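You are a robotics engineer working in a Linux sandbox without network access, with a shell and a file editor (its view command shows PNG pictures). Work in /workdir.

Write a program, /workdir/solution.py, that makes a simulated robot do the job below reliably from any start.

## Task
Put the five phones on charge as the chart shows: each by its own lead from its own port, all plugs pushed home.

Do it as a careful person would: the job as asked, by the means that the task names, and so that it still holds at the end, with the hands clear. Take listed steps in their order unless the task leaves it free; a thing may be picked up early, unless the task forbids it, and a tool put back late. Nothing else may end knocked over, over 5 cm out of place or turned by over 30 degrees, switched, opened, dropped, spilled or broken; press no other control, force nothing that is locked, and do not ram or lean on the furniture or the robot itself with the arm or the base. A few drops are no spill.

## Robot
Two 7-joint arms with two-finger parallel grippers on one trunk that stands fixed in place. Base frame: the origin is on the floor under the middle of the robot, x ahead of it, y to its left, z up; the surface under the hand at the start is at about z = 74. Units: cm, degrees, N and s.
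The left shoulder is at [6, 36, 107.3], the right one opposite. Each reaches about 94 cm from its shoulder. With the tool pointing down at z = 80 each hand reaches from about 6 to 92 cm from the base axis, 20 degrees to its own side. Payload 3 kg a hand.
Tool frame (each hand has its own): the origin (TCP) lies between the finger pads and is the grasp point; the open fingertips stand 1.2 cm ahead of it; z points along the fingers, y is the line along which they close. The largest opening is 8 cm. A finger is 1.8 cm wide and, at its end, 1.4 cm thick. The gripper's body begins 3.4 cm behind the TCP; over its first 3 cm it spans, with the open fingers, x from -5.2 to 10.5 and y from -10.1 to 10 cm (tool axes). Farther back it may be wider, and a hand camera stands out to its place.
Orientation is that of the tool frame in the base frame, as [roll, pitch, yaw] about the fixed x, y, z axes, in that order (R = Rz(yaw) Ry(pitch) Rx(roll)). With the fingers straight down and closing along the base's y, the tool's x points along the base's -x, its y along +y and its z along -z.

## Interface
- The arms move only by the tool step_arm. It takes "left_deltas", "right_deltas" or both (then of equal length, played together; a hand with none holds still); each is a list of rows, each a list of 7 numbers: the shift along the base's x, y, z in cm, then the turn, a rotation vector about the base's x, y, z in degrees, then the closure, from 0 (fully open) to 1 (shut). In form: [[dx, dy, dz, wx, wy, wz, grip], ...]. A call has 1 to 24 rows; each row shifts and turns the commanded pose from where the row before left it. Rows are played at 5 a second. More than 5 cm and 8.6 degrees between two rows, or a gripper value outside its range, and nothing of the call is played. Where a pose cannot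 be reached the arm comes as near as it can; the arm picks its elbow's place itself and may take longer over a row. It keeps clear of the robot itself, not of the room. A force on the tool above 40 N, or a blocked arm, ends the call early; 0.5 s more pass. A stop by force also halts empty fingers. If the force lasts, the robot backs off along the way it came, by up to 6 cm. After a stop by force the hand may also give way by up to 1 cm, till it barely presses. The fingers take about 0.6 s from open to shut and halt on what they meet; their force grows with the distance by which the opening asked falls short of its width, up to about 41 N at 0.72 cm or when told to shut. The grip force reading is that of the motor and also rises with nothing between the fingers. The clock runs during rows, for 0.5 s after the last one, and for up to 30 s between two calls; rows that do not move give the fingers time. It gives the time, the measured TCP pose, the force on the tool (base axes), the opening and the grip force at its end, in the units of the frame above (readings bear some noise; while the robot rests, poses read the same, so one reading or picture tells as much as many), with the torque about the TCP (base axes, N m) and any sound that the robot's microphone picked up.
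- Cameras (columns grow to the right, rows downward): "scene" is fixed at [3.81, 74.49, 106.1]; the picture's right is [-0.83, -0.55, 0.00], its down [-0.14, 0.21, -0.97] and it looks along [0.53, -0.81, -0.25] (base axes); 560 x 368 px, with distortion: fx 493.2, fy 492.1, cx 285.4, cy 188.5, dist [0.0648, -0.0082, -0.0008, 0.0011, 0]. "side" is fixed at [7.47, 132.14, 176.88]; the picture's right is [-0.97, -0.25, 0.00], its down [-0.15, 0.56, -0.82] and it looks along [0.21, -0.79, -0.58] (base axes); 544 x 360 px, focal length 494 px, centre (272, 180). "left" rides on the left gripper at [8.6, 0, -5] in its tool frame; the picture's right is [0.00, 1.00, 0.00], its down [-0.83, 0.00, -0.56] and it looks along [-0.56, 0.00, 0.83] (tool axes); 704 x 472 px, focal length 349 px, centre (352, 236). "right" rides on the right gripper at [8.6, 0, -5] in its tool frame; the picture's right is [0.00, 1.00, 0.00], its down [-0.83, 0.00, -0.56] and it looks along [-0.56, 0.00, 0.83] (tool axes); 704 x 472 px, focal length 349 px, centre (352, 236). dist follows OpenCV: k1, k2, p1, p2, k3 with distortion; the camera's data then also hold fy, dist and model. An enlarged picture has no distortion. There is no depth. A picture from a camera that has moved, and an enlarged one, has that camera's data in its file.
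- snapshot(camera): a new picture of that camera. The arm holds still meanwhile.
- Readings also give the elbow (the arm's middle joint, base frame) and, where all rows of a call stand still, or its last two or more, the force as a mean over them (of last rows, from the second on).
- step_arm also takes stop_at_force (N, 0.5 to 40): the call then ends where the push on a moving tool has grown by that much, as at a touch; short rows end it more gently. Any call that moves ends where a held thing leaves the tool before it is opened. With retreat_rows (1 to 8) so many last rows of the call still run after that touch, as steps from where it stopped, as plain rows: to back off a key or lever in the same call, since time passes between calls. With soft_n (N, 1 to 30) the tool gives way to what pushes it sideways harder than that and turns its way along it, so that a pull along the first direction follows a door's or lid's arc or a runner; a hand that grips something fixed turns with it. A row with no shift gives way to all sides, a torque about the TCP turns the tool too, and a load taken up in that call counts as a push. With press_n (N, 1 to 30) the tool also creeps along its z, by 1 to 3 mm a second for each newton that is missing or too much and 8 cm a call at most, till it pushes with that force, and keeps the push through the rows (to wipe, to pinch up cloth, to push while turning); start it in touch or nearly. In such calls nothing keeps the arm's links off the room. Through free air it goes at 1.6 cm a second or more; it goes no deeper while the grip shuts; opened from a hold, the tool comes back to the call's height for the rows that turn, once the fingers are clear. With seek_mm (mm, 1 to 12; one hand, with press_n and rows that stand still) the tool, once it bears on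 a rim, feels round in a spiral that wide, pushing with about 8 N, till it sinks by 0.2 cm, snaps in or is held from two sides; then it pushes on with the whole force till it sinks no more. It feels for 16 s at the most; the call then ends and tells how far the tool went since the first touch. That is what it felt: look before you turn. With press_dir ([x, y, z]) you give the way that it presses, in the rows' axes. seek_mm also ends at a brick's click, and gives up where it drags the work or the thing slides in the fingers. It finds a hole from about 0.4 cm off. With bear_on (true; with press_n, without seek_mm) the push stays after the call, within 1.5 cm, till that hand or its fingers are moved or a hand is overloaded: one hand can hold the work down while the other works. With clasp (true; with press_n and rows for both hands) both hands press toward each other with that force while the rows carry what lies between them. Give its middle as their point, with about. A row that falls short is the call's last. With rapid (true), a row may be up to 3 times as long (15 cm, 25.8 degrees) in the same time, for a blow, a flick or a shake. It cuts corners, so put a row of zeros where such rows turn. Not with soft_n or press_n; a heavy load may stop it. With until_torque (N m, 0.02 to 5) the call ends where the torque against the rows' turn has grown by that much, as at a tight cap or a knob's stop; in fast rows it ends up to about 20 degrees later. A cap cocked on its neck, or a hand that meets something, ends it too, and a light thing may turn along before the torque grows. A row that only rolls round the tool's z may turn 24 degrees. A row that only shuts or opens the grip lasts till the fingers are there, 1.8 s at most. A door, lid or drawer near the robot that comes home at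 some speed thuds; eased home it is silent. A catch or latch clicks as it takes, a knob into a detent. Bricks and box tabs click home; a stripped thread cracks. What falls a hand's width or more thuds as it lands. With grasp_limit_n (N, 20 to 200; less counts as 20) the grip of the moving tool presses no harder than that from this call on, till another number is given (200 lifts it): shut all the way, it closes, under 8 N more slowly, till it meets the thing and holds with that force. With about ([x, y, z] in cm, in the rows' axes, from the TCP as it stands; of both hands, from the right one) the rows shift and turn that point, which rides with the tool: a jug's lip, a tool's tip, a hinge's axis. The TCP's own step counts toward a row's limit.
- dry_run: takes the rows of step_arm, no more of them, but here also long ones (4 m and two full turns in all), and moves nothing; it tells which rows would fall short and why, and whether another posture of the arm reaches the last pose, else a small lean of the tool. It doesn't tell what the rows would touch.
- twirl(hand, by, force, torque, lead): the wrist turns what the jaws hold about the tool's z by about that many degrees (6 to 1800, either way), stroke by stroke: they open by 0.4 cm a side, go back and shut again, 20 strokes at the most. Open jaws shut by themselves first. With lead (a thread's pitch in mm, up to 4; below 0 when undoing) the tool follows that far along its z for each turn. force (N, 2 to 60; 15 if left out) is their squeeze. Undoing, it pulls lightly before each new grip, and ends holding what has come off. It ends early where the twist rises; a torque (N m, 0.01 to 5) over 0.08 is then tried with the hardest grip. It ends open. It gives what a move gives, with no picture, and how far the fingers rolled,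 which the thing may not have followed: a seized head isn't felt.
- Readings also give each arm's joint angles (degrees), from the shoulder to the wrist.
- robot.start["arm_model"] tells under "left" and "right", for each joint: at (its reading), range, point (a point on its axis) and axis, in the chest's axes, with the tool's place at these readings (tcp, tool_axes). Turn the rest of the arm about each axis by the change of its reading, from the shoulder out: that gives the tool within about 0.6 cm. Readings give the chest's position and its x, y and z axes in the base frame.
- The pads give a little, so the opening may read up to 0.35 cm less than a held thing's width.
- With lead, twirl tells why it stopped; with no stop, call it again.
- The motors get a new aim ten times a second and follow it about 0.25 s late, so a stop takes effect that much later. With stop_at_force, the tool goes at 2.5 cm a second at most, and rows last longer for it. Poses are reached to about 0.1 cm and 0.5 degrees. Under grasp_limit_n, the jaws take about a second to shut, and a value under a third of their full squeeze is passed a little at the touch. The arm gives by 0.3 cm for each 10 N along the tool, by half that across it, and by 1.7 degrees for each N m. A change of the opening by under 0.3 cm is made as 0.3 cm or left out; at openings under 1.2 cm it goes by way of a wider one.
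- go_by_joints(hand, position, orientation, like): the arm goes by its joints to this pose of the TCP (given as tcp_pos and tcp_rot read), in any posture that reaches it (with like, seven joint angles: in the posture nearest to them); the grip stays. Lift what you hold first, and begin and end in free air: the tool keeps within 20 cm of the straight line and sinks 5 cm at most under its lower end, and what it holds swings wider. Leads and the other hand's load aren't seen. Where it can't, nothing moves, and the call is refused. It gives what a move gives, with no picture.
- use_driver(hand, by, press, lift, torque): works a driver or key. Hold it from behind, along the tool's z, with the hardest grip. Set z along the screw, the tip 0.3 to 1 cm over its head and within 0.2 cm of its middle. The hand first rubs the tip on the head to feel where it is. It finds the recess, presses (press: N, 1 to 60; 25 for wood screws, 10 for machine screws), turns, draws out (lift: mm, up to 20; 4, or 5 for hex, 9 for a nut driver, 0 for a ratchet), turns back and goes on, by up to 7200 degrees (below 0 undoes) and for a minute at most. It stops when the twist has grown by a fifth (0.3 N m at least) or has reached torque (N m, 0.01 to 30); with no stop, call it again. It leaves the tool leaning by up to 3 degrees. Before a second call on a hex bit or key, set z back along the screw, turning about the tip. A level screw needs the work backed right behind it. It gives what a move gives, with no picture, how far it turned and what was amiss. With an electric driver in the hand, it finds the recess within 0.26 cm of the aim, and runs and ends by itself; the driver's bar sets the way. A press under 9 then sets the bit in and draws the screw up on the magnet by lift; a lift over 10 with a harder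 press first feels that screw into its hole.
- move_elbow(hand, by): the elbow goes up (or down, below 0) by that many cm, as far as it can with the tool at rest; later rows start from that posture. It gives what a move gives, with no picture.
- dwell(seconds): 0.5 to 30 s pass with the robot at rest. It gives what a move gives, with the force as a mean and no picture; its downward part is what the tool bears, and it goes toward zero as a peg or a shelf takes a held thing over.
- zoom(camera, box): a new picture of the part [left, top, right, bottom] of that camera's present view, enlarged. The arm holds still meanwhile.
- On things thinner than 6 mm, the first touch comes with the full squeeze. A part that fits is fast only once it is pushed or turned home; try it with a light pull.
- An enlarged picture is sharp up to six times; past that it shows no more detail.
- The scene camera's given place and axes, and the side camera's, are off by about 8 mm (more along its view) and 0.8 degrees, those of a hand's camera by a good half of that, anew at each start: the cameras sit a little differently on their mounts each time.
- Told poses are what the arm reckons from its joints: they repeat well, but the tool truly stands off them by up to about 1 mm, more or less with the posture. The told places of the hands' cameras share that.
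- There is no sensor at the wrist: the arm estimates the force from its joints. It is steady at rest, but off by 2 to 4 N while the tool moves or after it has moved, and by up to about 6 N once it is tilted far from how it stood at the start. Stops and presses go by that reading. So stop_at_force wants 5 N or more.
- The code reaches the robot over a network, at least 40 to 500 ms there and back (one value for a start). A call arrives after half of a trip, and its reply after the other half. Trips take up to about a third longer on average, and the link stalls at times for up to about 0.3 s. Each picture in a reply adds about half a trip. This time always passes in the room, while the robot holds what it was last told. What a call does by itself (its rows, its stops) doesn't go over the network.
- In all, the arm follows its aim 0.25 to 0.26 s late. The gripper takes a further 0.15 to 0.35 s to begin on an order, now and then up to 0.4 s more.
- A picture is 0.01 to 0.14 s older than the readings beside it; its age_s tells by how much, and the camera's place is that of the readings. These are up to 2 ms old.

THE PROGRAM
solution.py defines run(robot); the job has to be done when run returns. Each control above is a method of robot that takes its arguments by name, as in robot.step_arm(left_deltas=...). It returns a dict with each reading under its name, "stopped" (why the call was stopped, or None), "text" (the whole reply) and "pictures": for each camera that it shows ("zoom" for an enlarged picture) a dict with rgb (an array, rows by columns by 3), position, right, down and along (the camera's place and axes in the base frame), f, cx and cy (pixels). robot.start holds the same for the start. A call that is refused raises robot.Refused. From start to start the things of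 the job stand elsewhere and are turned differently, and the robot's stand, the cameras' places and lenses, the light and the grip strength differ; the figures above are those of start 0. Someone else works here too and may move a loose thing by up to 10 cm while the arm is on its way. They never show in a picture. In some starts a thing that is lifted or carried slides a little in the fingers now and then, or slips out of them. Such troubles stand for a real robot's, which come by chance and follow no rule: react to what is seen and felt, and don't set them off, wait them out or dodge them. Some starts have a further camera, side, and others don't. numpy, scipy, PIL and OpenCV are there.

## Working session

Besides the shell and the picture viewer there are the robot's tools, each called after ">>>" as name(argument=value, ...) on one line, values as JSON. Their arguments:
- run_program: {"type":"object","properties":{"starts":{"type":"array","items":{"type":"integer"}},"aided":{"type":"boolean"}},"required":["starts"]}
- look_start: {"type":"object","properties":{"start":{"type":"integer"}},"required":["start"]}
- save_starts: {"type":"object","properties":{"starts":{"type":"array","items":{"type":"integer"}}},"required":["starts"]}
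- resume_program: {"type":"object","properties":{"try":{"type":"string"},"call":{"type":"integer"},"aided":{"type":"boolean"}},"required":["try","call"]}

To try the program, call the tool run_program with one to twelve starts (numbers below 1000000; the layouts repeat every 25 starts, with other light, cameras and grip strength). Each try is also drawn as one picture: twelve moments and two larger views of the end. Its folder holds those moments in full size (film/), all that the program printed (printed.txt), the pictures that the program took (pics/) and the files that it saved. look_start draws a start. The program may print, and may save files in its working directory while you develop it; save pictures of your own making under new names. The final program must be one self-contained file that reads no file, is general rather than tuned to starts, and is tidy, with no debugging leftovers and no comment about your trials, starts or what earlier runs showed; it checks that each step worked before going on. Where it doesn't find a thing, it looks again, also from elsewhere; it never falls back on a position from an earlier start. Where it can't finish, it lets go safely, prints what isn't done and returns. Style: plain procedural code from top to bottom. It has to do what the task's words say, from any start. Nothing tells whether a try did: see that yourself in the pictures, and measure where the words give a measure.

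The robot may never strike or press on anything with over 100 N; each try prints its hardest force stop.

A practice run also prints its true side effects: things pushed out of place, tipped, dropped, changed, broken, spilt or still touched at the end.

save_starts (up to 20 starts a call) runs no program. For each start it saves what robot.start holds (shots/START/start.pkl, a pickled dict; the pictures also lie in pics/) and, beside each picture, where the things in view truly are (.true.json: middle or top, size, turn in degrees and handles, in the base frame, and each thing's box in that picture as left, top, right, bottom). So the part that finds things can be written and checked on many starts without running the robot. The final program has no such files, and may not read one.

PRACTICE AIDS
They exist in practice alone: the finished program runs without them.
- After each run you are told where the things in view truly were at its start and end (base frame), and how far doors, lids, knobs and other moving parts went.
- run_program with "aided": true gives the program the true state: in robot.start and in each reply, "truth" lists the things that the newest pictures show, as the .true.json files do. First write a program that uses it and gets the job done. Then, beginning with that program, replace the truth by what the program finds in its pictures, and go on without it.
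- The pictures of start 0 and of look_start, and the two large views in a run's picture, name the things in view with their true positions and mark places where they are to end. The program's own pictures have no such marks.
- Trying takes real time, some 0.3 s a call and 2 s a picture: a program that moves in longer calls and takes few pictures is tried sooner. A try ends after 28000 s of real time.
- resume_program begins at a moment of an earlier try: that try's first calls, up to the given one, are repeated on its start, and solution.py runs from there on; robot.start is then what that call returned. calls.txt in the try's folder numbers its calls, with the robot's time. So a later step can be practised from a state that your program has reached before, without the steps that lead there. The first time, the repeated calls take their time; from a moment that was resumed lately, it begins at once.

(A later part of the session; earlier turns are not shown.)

View /workdir/view/a.png

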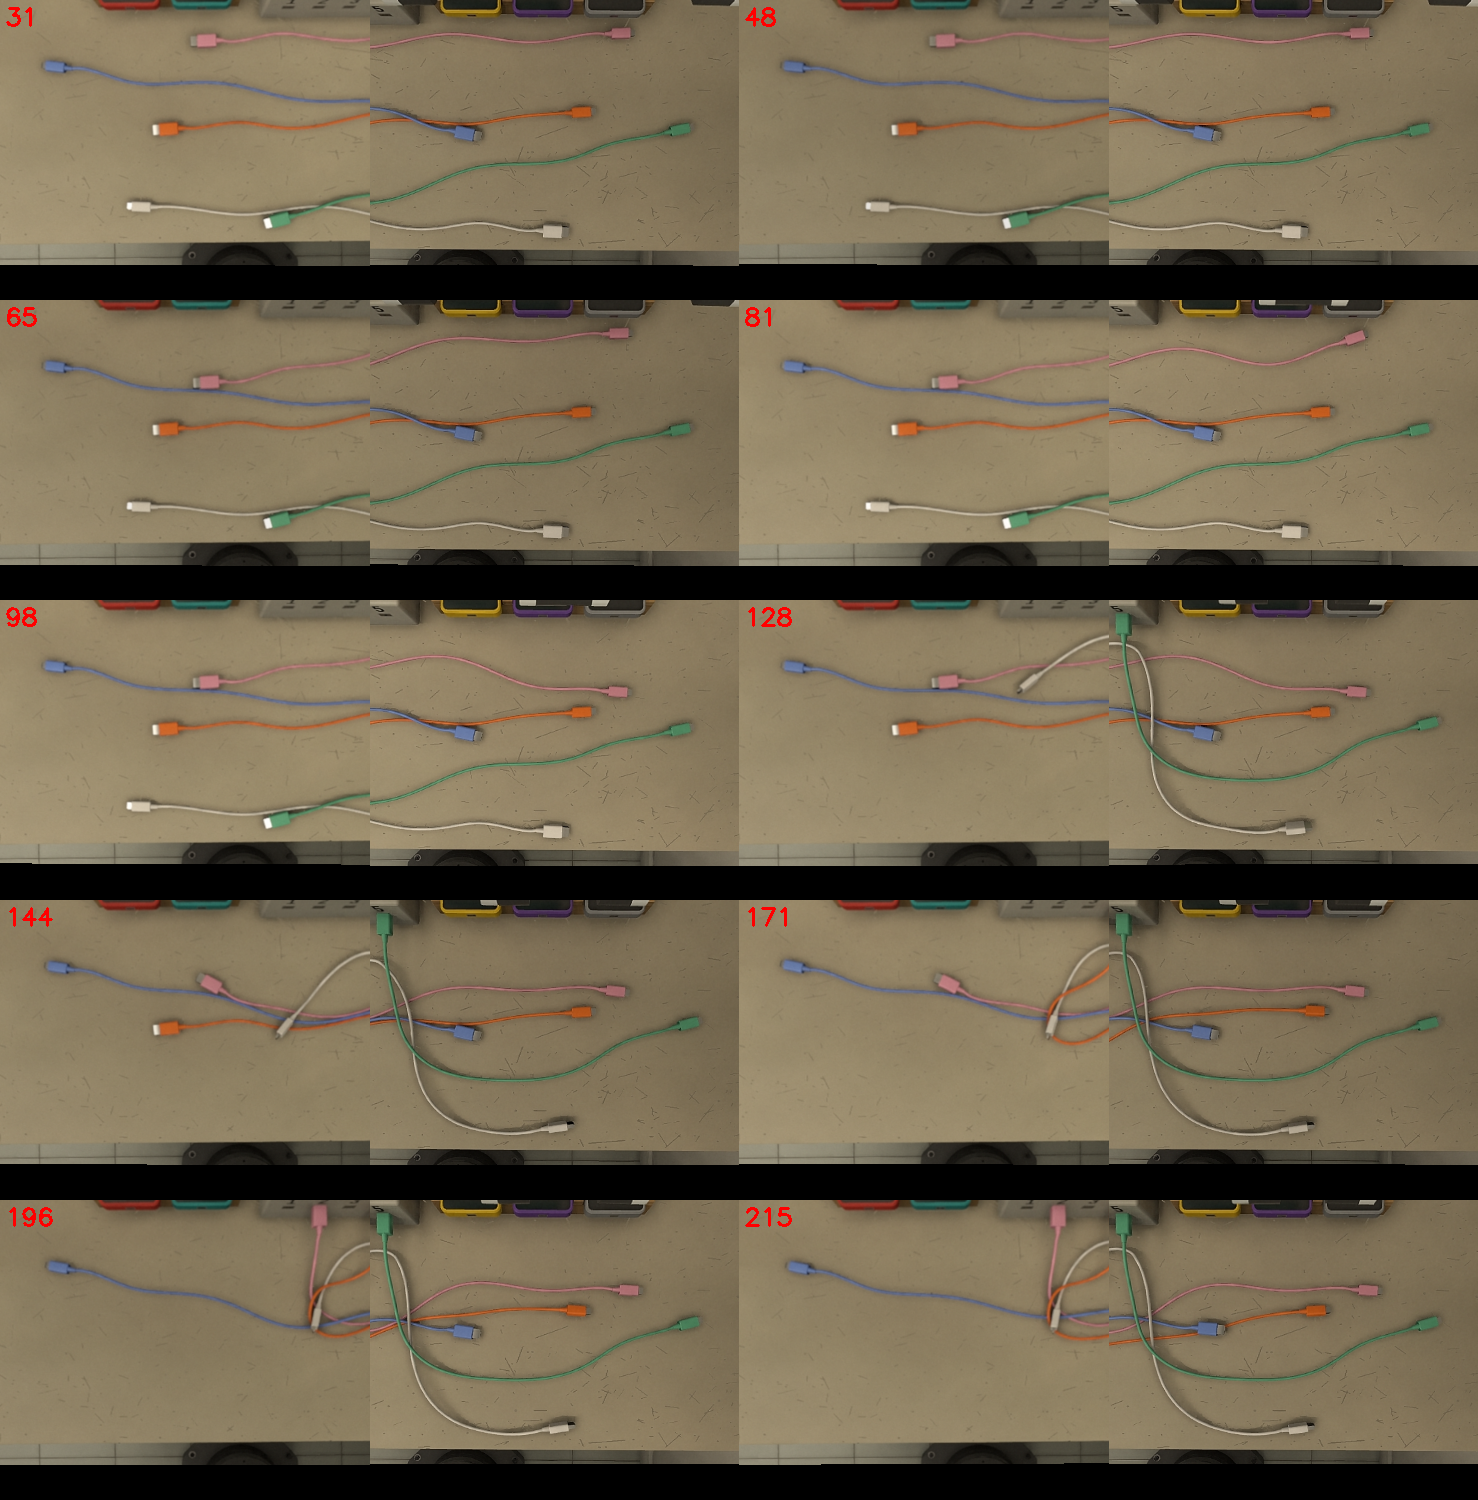

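```bash
cd /workdir && python3 tv.py runs/042_start11921 71.5 -6.7 220 620
```

```text
(no output)
```

View /workdir/view/a.png

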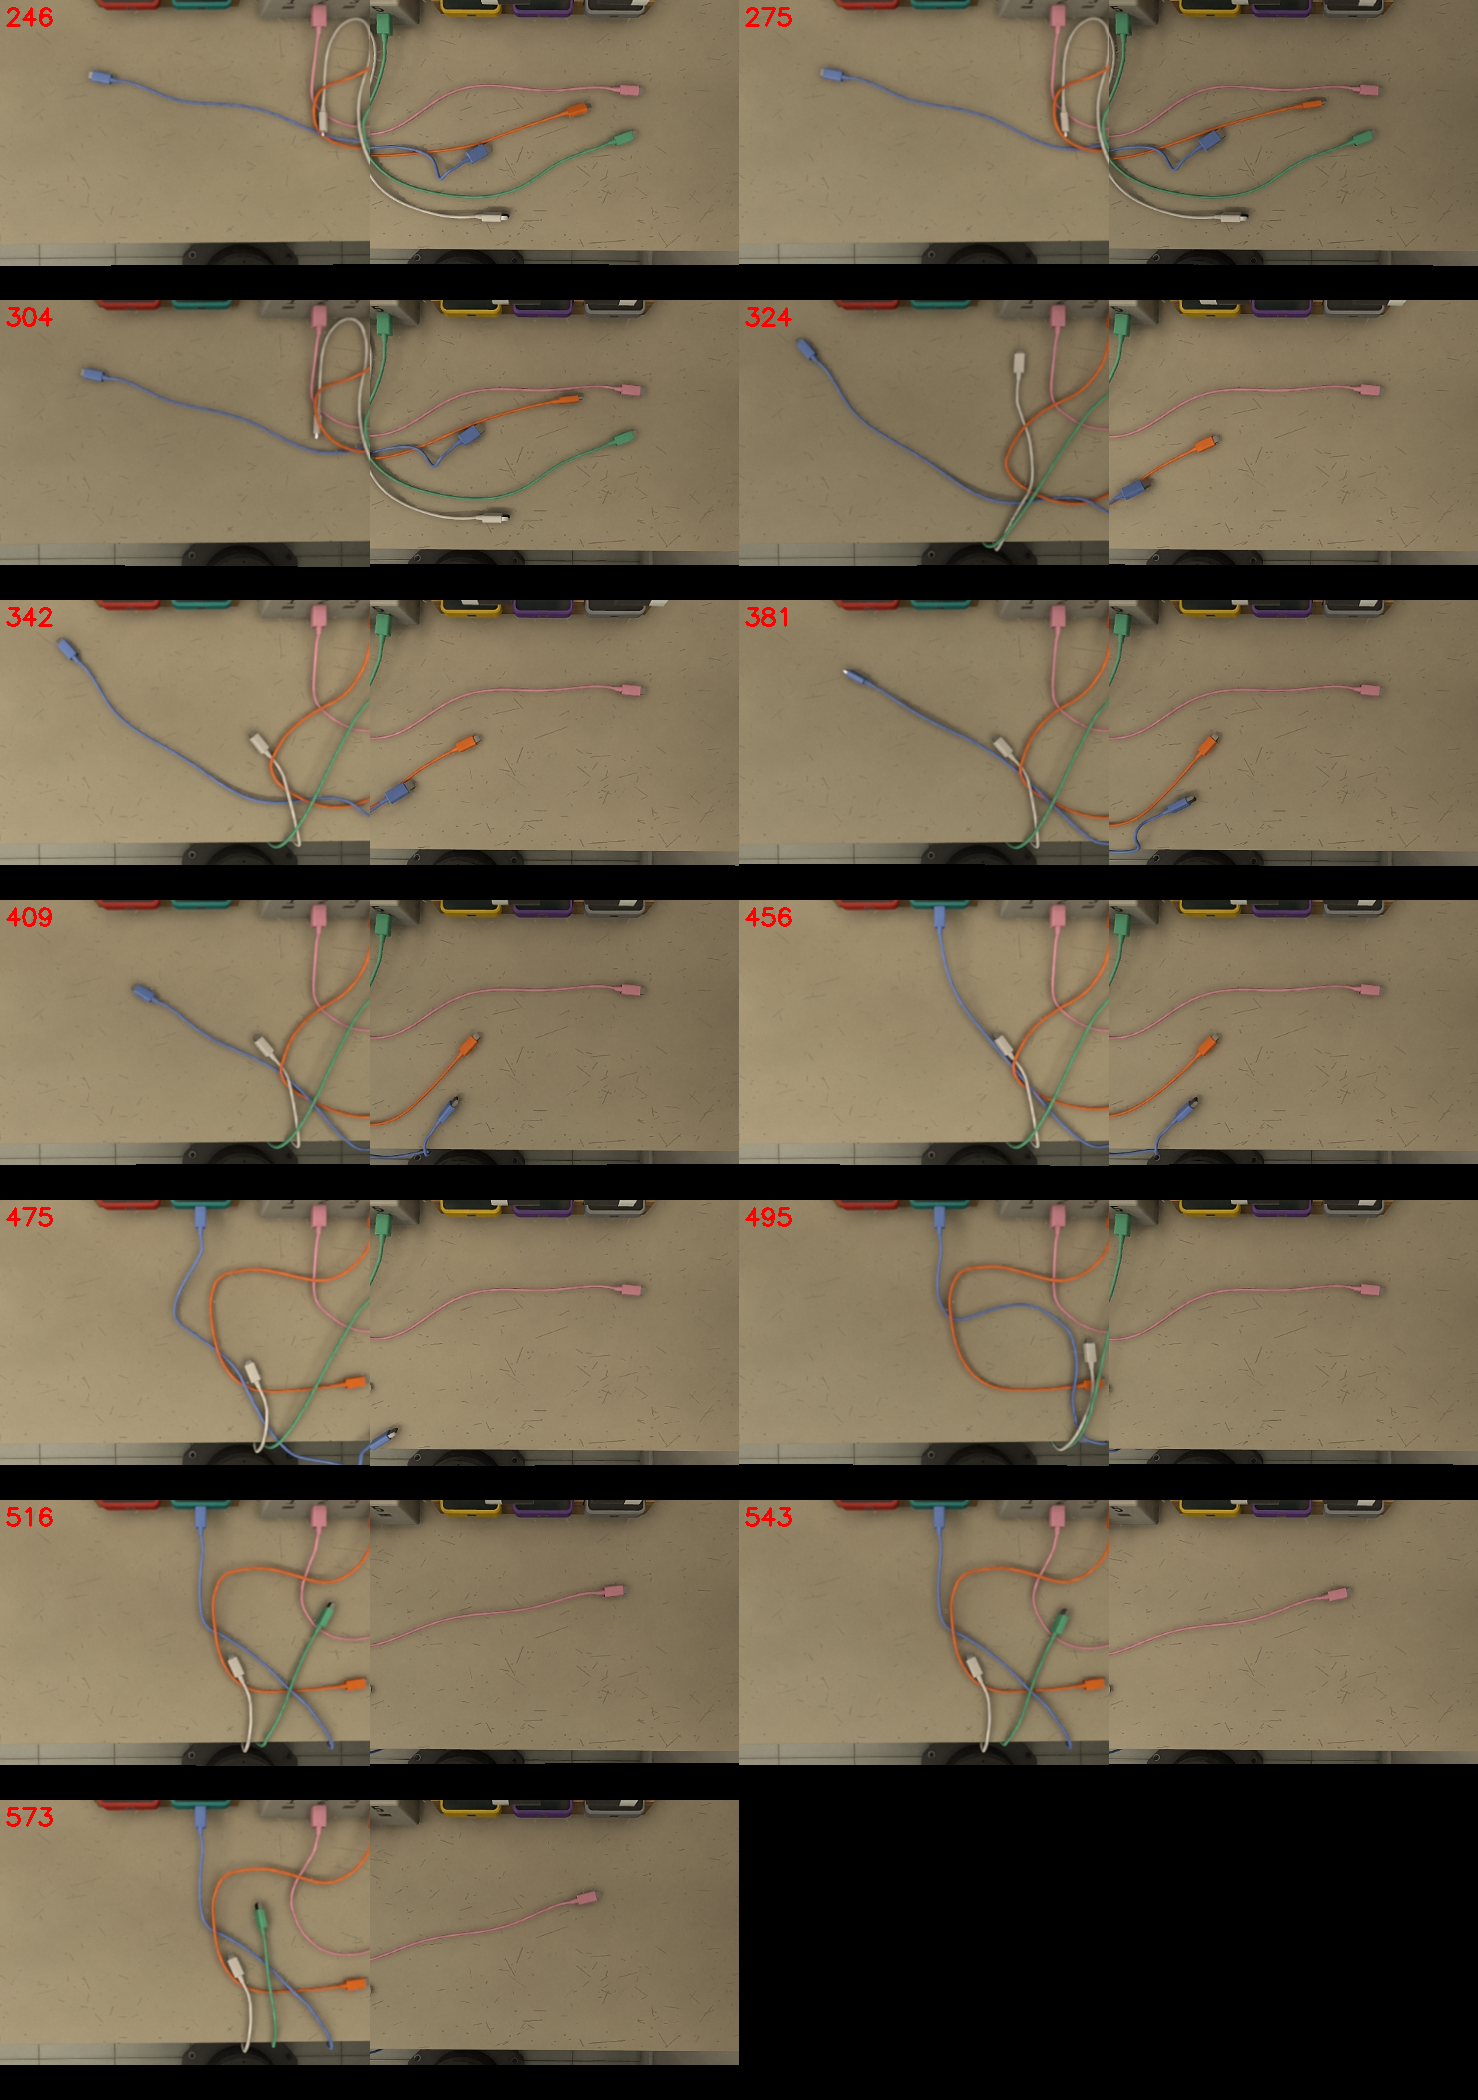

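```bash
cd /workdir && cat > ms.py <<'EOF'
import sys,glob,numpy as np,cv2
from PIL import Image
d=sys.argv[1]; ims=[]
for n in sys.argv[2:]:
    f=glob.glob(f'{d}/pics/{int(n):03d}_*.png')[0] if n.isdigit() else n
    im=cv2.resize(np.array(Image.open(f).convert('RGB')),(470,315),interpolation=cv2.INTER_AREA)
    cv2.putText(im,n[-14:],(5,25),0,0.8,(255,0,0),2); ims.append(im)
while len(ims)%3: ims.append(ims[0]*0)
Image.fromarray(np.vstack([np.hstack(ims[k:k+3]) for k in range(0,len(ims),3)])).save('view/a.png')
EOF
python3 ms.py runs/042_start11921 202 208 221 227 230 232 251 258 260 280 309 329; cp view/a.png view/b.png; python3 seats.py runs/042_start12123; sed -n 185,300p runs/042_start11921/calls.txt | awk '{printf "%s %s %s; ", $1,$2,$4}'
```

```text
185 291.6 go_by_joints; 186 292.8 step_arm; 187 292.8 snapshot; 188 293.8 step_arm; 189 294.8 step_arm; 190 295.9 step_arm; 191 297.4 step_arm; 192 298.6 step_arm; 193 298.6 zoom; 194 303.8 step_arm; 195 304.7 step_arm; 196 304.8 zoom; 197 305.6 step_arm; 198 305.6 zoom; 199 307.5 step_arm; 200 311.2 step_arm; 201 314.0 step_arm; 202 315.1 step_arm; 203 318.9 step_arm; 204 319.8 step_arm; 205 322.5 step_arm; 206 323.9 step_arm; 207 325.7 step_arm; 208 327.8 go_by_joints; 209 330.6 go_by_joints; 210 330.7 snapshot; 211 330.8 snapshot; 212 334.5 go_by_joints; 213 336.8 go_by_joints; 214 338.0 step_arm; 215 338.0 snapshot; 216 340.0 step_arm; 217 341.7 step_arm; 218 342.9 step_arm; 219 344.7 step_arm; 220 346.0 step_arm; 221 346.1 zoom; 222 348.6 step_arm; 223 348.6 zoom; 224 350.2 step_arm; 225 351.4 step_arm; 226 353.9 step_arm; 227 356.1 step_arm; 228 358.2 step_arm; 229 360.4 step_arm; 230 362.5 step_arm; 231 363.3 step_arm; 232 364.4 step_arm; 233 365.2 step_arm; 234 366.7 step_arm; 235 368.9 go_by_joints; 236 371.0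 go_by_joints; 237 371.1 snapshot; 238 371.1 snapshot; 239 375.9 go_by_joints; 240 378.1 go_by_joints; 241 379.2 step_arm; 242 379.3 snapshot; 243 380.3 step_arm; 244 381.2 step_arm; 245 382.4 step_arm; 246 384.2 step_arm; 247 385.3 step_arm; 248 385.4 zoom; 249 387.8 step_arm; 250 387.8 zoom; 251 389.4 step_arm; 252 390.3 step_arm; 253 392.9 step_arm; 254 394.3 step_arm; 255 396.5 step_arm; 256 398.6 step_arm; 257 400.8 step_arm; 258 401.5 step_arm; 259 402.5 step_arm; 260 403.4 step_arm; 261 405.1 step_arm; 262 407.3 go_by_joints; 263 410.1 go_by_joints; 264 410.2 snapshot; 265 410.3 snapshot; 266 414.3 go_by_joints; 267 415.9 go_by_joints; 268 417.1 step_arm; 269 417.1 snapshot; 270 418.9 step_arm; 271 421.5 step_arm; 272 423.3 step_arm; 273 424.0 step_arm; 274 425.9 step_arm; 275 431.2 step_arm; 276 436.6 step_arm; 277 439.3 step_arm; 278 440.5 step_arm; 279 442.0 step_arm; 280 444.8 go_by_joints; 281 446.9 go_by_joints; 282 446.9 snapshot; 283 447.0 snapshot; 284 451.0 go_by_joints; 285 452.6 go_by_joints; 286 453.8 step_arm; 287 453.8 snapshot; 288 455.6 step_arm; 289 458.2 step_arm; 290 459.7 step_arm; 291 460.5 step_arm; 292 462.4 step_arm; 293 467.8 step_arm; 294 469.7 step_arm; 295 470.9 step_arm; 296 472.6 step_arm; 297 474.7 go_by_joints; 298 476.7 go_by_joints; 299 476.7 snapshot; 300 476.8 snapshot; 
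```

View /workdir/view/b.png

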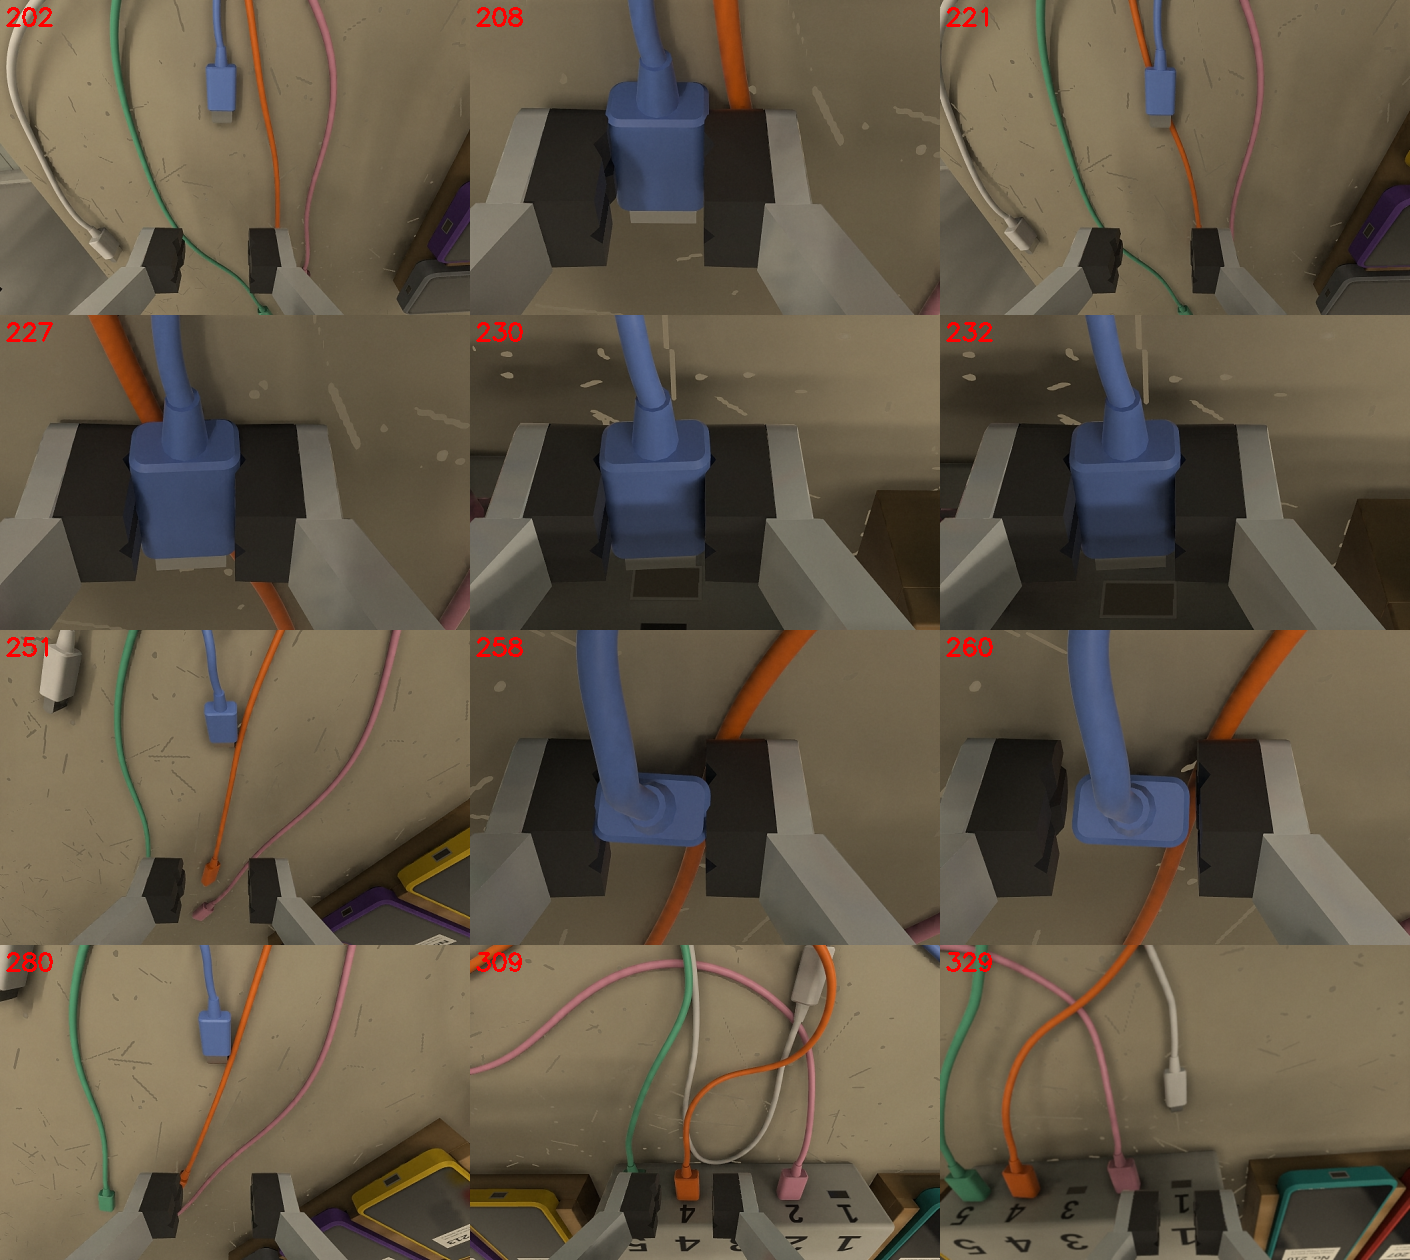

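View /workdir/view/a.png

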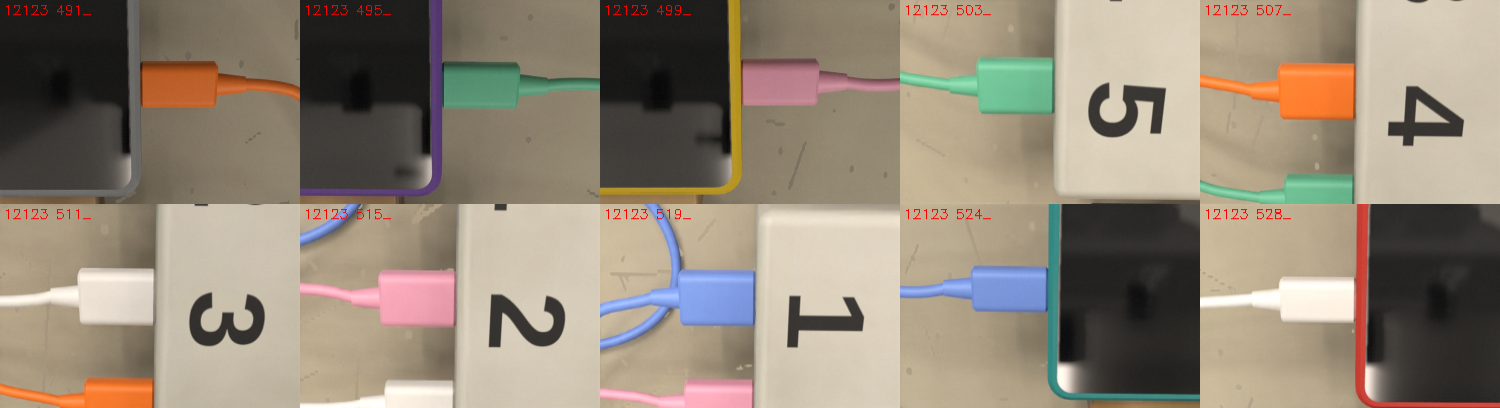

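```bash
cd /workdir && python3 - <<'EOF'
import glob,re,collections
R=collections.defaultdict(list)
for d in sorted(glob.glob('runs/*_start*')):
    m=re.match(r'runs/(\d+)_start(\d+)$',d)
    if not m: continue
    n,s=int(m[1]),int(m[2])
    if n<24: continue
    try: L=open(d+'/calls.txt').read().strip().split('\n')
    except: continue
    try: t=float(L[-1].split()[1])
    except: continue
    R[s%25].append(f'{n}:{s}={t:.0f}')
for k in sorted(R): print(k,' '.join(R[k]))
EOF
```

```text
0 26:3200=178 27:3200=618 27:4600=681 28:5000=510 31:7400=587 32:7400=648 35:7400=660 37:7400=644 39:7400=796 40:8600=848 41:9800=695
1 26:3301=530 28:5201=814 31:7501=925 40:8701=661 41:9901=647
2 26:3402=460 28:5302=512 31:7602=480 41:10002=545
3 24:2403=578 30:6203=770 41:10103=1172
4 24:2504=472 28:5404=492 31:7704=396 41:10204=690
5 26:3505=414 28:6105=496 31:7805=504 41:10305=712
6 24:2606=401 28:5506=396 29:5506=650 31:7906=468 40:8806=441 41:10406=504
7 24:2707=602 28:5607=478 31:8007=584 40:9607=919 41:10507=508
8 26:3608=545 30:6308=646 41:10608=575
9 26:3709=541 30:6409=391 41:10709=550
10 24:2810=1117 26:2810=496 27:4710=697 30:6510=594 41:10810=541
11 26:3811=519 30:6611=664 40:9511=585 41:10911=535
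12 27:3912=911 30:6712=623 42:11012=745
13 24:2913=34 26:2913=456 28:5713=446 31:8113=435 42:11113=520
14 27:4014=587 30:6814=613 42:11214=558
15 24:1515=1083 26:1515=971 27:1515=730 27:4515=1158 28:5115=733 31:8215=617 40:8915=609 42:11315=828
16 27:4116=590 30:6916=573 40:9716=738 42:11416=747
17 24:2217=642 28:5817=544 31:8317=993 33:8317=1056 34:8317=1065 36:8317=1047 38:8317=1331 40:9017=597 42:11517=875
18 24:3018=1987 26:3018=503 30:7018=494 40:9418=659 42:11618=746
19 24:2319=500 28:5919=462 31:8419=458 42:11719=617
20 24:3120=830 25:3120=476 26:3120=320 27:3120=500 30:7120=540 42:11820=681
21 27:4221=609 30:7221=968 40:9121=610 42:11921=858
22 27:4322=647 30:7322=479 42:12022=733
23 27:4423=743 31:8523=860 40:9223=654 42:12123=700
24 24:2024=554 28:6024=731 40:9324=668
```

```bash
cd /workdir && python3 tv.py runs/040_start9121 71.5 -6.7 90 420; cp view/a.png view/b.png;  grep -n "TURN\|DRAG\|LAY\|held\|push " runs/040_start9121/log.txt | cut -c1-130 | head -90
```

```text
5:[28 36] DRAG pink flat [-3.16 20.85  0.6 ]
11:[41 64] DRAG pink oval [ -1.41 -32.1    0.6 ]
16:[55 95] TURN ('green', 'flat') right try 1 True
20:[65 114]    held (array([ 0.16, -0.  , -0.91, -2.5 ]), 0.0) 44.2
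24:[72 131]    push 20 True [0.86 0.05 0.05] 1.46
26:[79 140] TURN ('orange', 'flat') left try 1 True
30:[89 158]    held (array([ 0.41, -0.02, -0.83, -1.  ]), -0.18) 44.0
34:[96 175]    push 20 True [ 1.05 -0.04 -0.05] 1.5
36:[103 184] DRAG pink flat [-8.01 18.8   0.6 ]
42:[117 210] TURN ('pink', 'flat') left try 3 True
46:[127 228]    held (array([ 0.46, -0.01, -1.13, -1.  ]), -0.27) 44.2
50:[134 245]    push 20 True [ 1.13 -0.03  0.01] 1.46
52:[141 254] TURN ('blue', 'flat') right try 1 True
56:[151 272]    held (array([ 0.21,  0.  , -1.08, -2.  ]), -0.25) 44.1
60:[158 288]    push 20 False [ 0.75  0.01 -0.05] 1.46
61:[159 292]    push 30 True [ 1.16  0.04 -0.17] 1.46
63:[166 303] TURN ('white', 'flat') right try 1 True
67:[176 321]    held (array([ 0.35, -0.  , -0.79,  0.5 ]), -0.1) 43.5
71:[183 339]    push 20 True [1.04 0.03 0.03] 1.5
73:[190 347] TURN ('blue', 'oval') left try 1 True
77:[200 365]    held (array([ 0.32, -0.02, -0.94, -0.5 ]), -0.19) 44.1
81:[207 381]    push 20 True [ 1.01  0.   -0.02] 1.16
83:[214 389] TURN ('white', 'oval') left try 1 True
87:[224 405]    held (array([ 0.29, -0.01, -1.  , -0.5 ]), -0.22) 44.1
91:[231 421]    push 20 True [ 0.86 -0.03 -0.  ] 1.16
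93:[238 430] TURN ('pink', 'oval') right try 2 True
97:[247 447]    held (array([ 0.45,  0.03, -0.89,  1.  ]), -0.07) 44.2
101:[254 464]    push 20 True [0.71 0.   0.11] 1.16
103:[261 473] TURN ('orange', 'oval') right try 1 True
107:[271 489]    held (array([ 0.36,  0.01, -0.9 ,  0.  ]), -0.17) 43.9
111:[278 505]    push 20 True [ 0.91  0.06 -0.09] 1.16
113:[285 514] TURN ('green', 'oval') right try 1 True
117:[295 531]    held (array([ 0.35,  0.  , -0.82, -0.5 ]), -0.15) 43.9
121:[302 546]    push 20 True [0.88 0.05 0.08] 1.19
```

View /workdir/view/b.png

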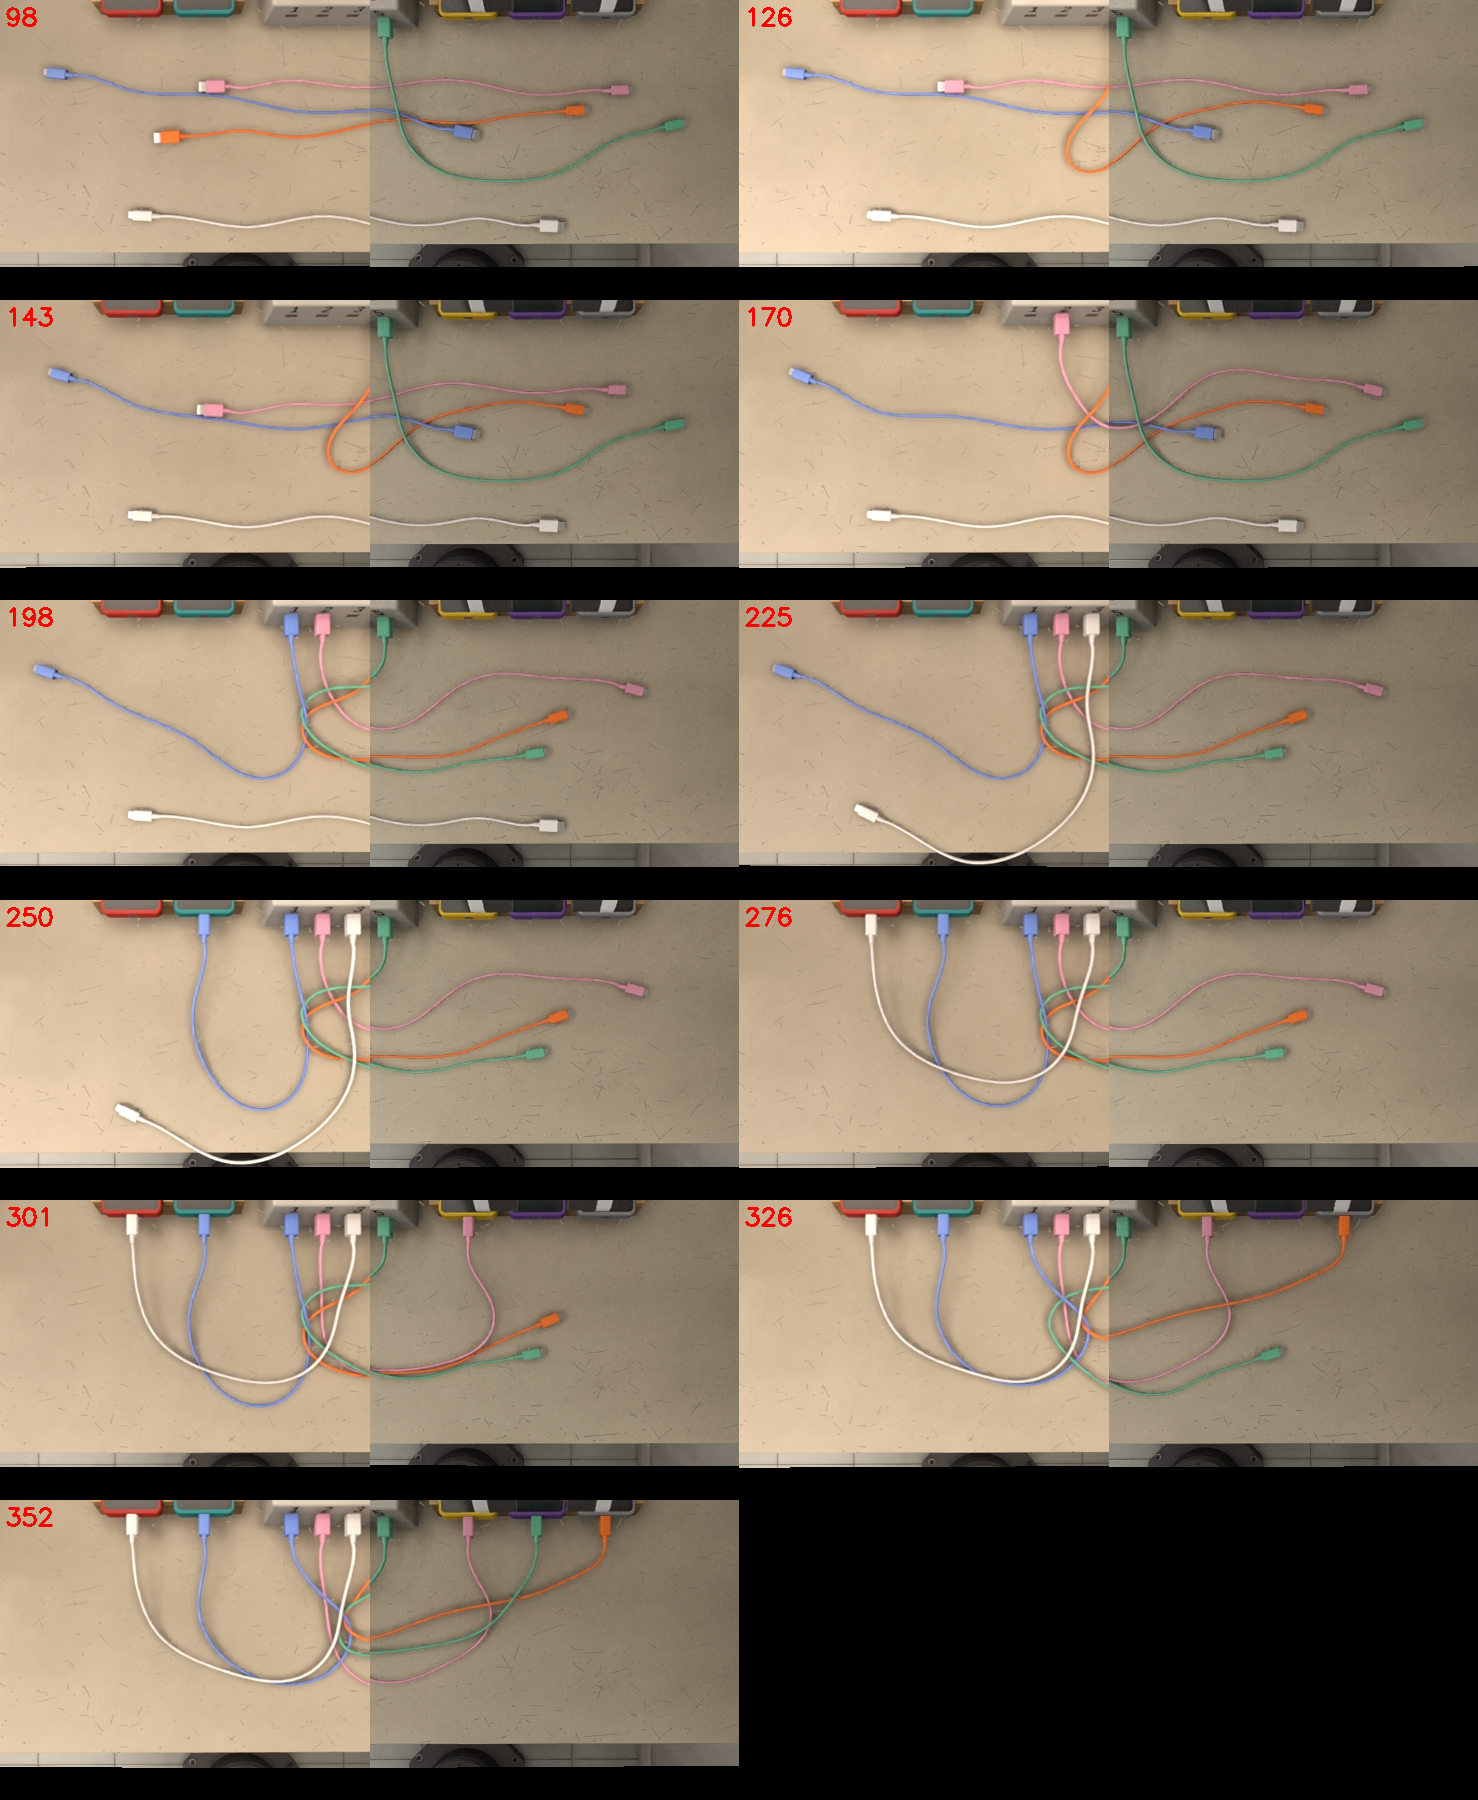

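```bash
cd /workdir && ls runs/040_start9121/pics | grep png | sed -n 20,32p | tr '\n' ' '; python3 ms.py runs/042_start11921 104 111 114 116 133 150 $(ls runs/040_start9121/pics/*.png | sed -n 23,28p)
```

```text
050_left.png 051_right.png 056_right.png 068_left.png 069_right.png 074_right.png 082_zoom.png 086_zoom.png 088_zoom.png 098_left.png 099_right.png 104_left.png 111_zoom.png 
```

View /workdir/view/a.png

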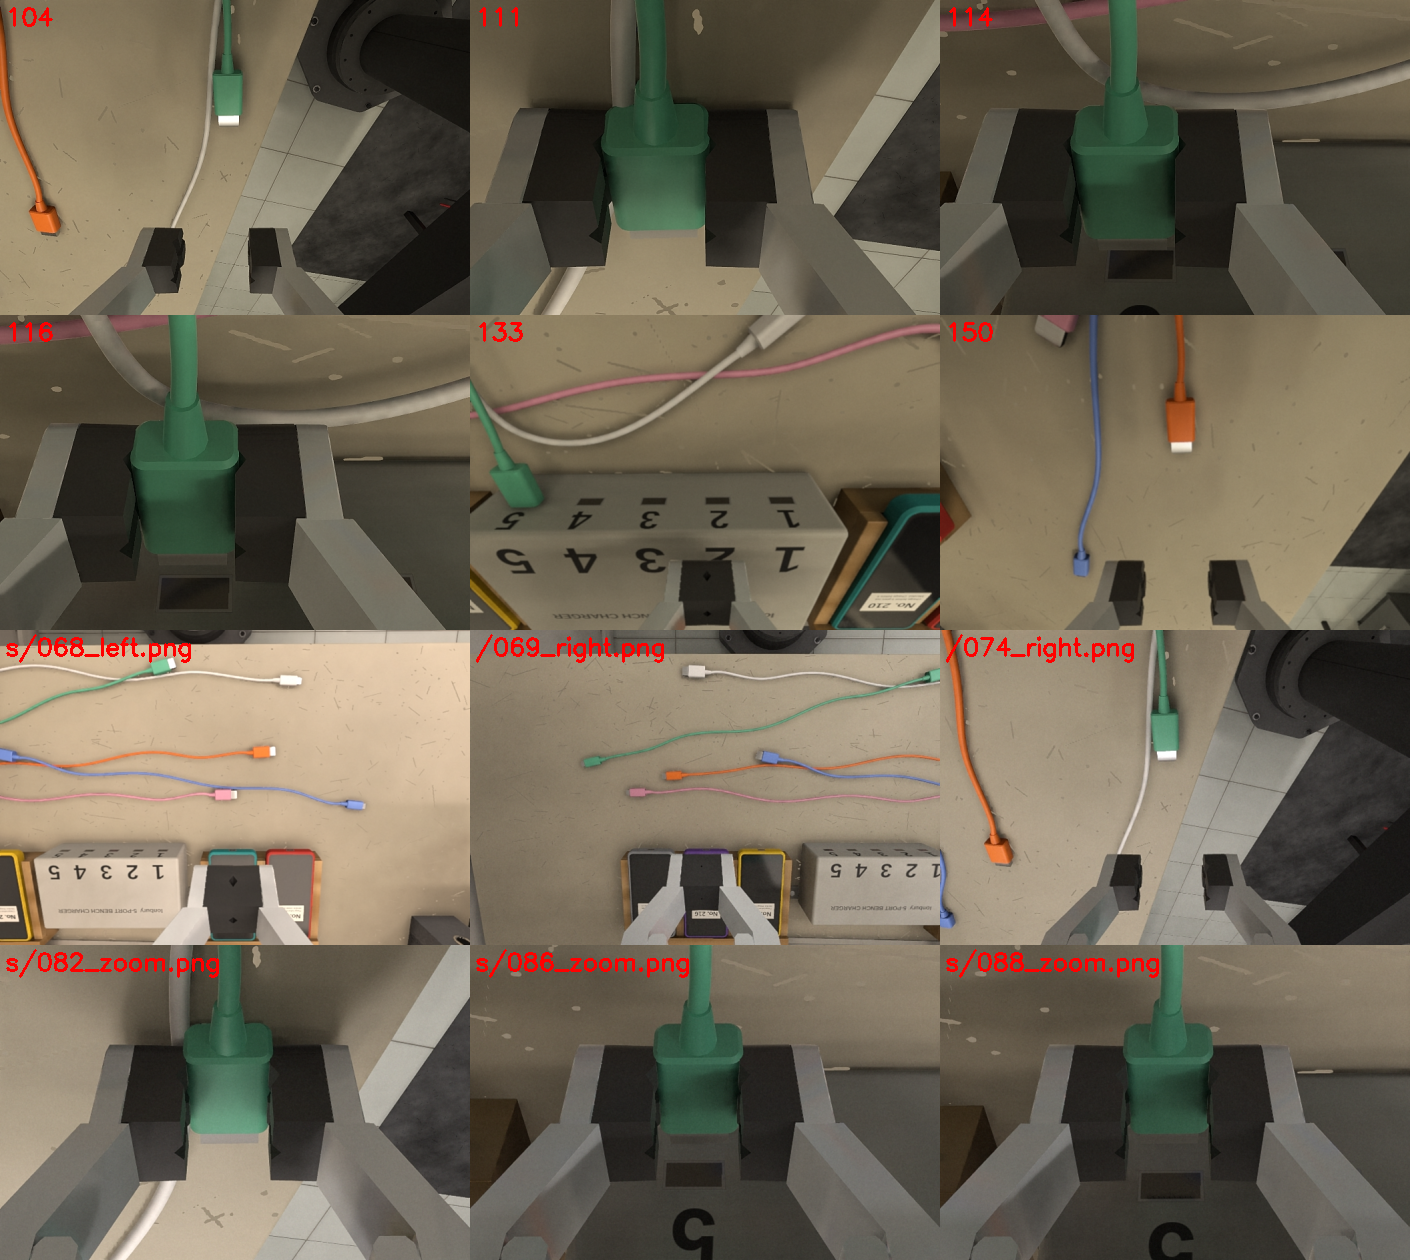

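```bash
cd /workdir && ls runs/040_start9121 | head -30 | tr '\n' ' '; sed -n 14,26p runs/040_start9121/log.txt | cut -c1-220; ls -d runs/02[4-9]_* runs/040_* | wc -l; for d in runs/02[4-9]_* runs/040_*; do ls $d/p*.pkl 2>/dev/null | wc -l; done | tr '\n' ' '; df -h /workdir | tail -1
```

```text
calls.txt film film.png g313.pkl g317.pkl g321.pkl g325.pkl g329.pkl g333.pkl g337.pkl g341.pkl g345.pkl g349.pkl log.txt p003_left.pkl p004_right.pkl p013_left.pkl p014_right.pkl p017_left.pkl p018_right.pkl p022_right.pkl p024_right.pkl p027_left.pkl p028_right.pkl p032_left.pkl p040_left.pkl p041_right.pkl p045_right.pkl p054_left.pkl p055_right.pkl [48 81]    lower [ -0.74 -19.83   1.3    0.    22.     0.  ] left 0.19
[55 95] overview seated 0 b(-14,-12,-101,1.6) w(-26,-23,-92,1.6) g(-26,12,104,1.8) p(-8,-33,-90,1.4) b(-6,40,85,1.4) p(-8,20,88,1.6) g(-13,-39,-78,1.4) w(-24,30,88,1.2) o(-11,-27,-87,1.2) o(-14,26,92,1.6) | gF1.2
[55 95] TURN ('green', 'flat') right try 1 True
[63 113]    lower [-25.78  11.52   1.3  105.     0.     0.  ] left 0.27
[64 114]    width 1.46
[65 114]    fit [ 0.16 -0.   -0.91 -2.5   0.  ] [(([ 0.2 ,  0.01, -1.05]), -3)]
[65 114]    held (array([ 0.16, -0.  , -0.91, -2.5 ]), 0.0) 44.2
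[70 123]    fit [ 0.16  0.01 -0.91 -2.5   0.  ] [(([ 0.27, -0.1 , -1.01]), -2)]
[70 123]    socket [ 0.04 -0.1 ] 3.5
[70 123]    aim [ 0.07 -0.09  0.07  2.38]
[72 131]    push 20 True [0.86 0.05 0.05] 1.46
[79 140] overview seated 1 b(-14,-12,-101,1.6) p(-8,20,90,1.6) w(-26,-23,-92,1.6) b(-6,40,85,1.4) p(-8,-33,-90,1.4) g(-13,-40,-79,1.4) w(-24,29,90,1.2) o(-11,-27,-87,1.4) o(-14,26,92,1.6) | 
[79 140] TURN ('orange', 'flat') left try 1 True
62
144 86 97 77 93 73 70 84 146 11 254 108 61 122 76 73 76 51 26 85 76 74 80 76 79 108 79 113 124 86 89 83 102 88 152 129 100 82 85 103 79 73 70 74 70 82 77 110 81 22 135 92 80 92 95 89 107 104 100 96 135 106 /dev/vda        252G   17G   65G  21% /
```

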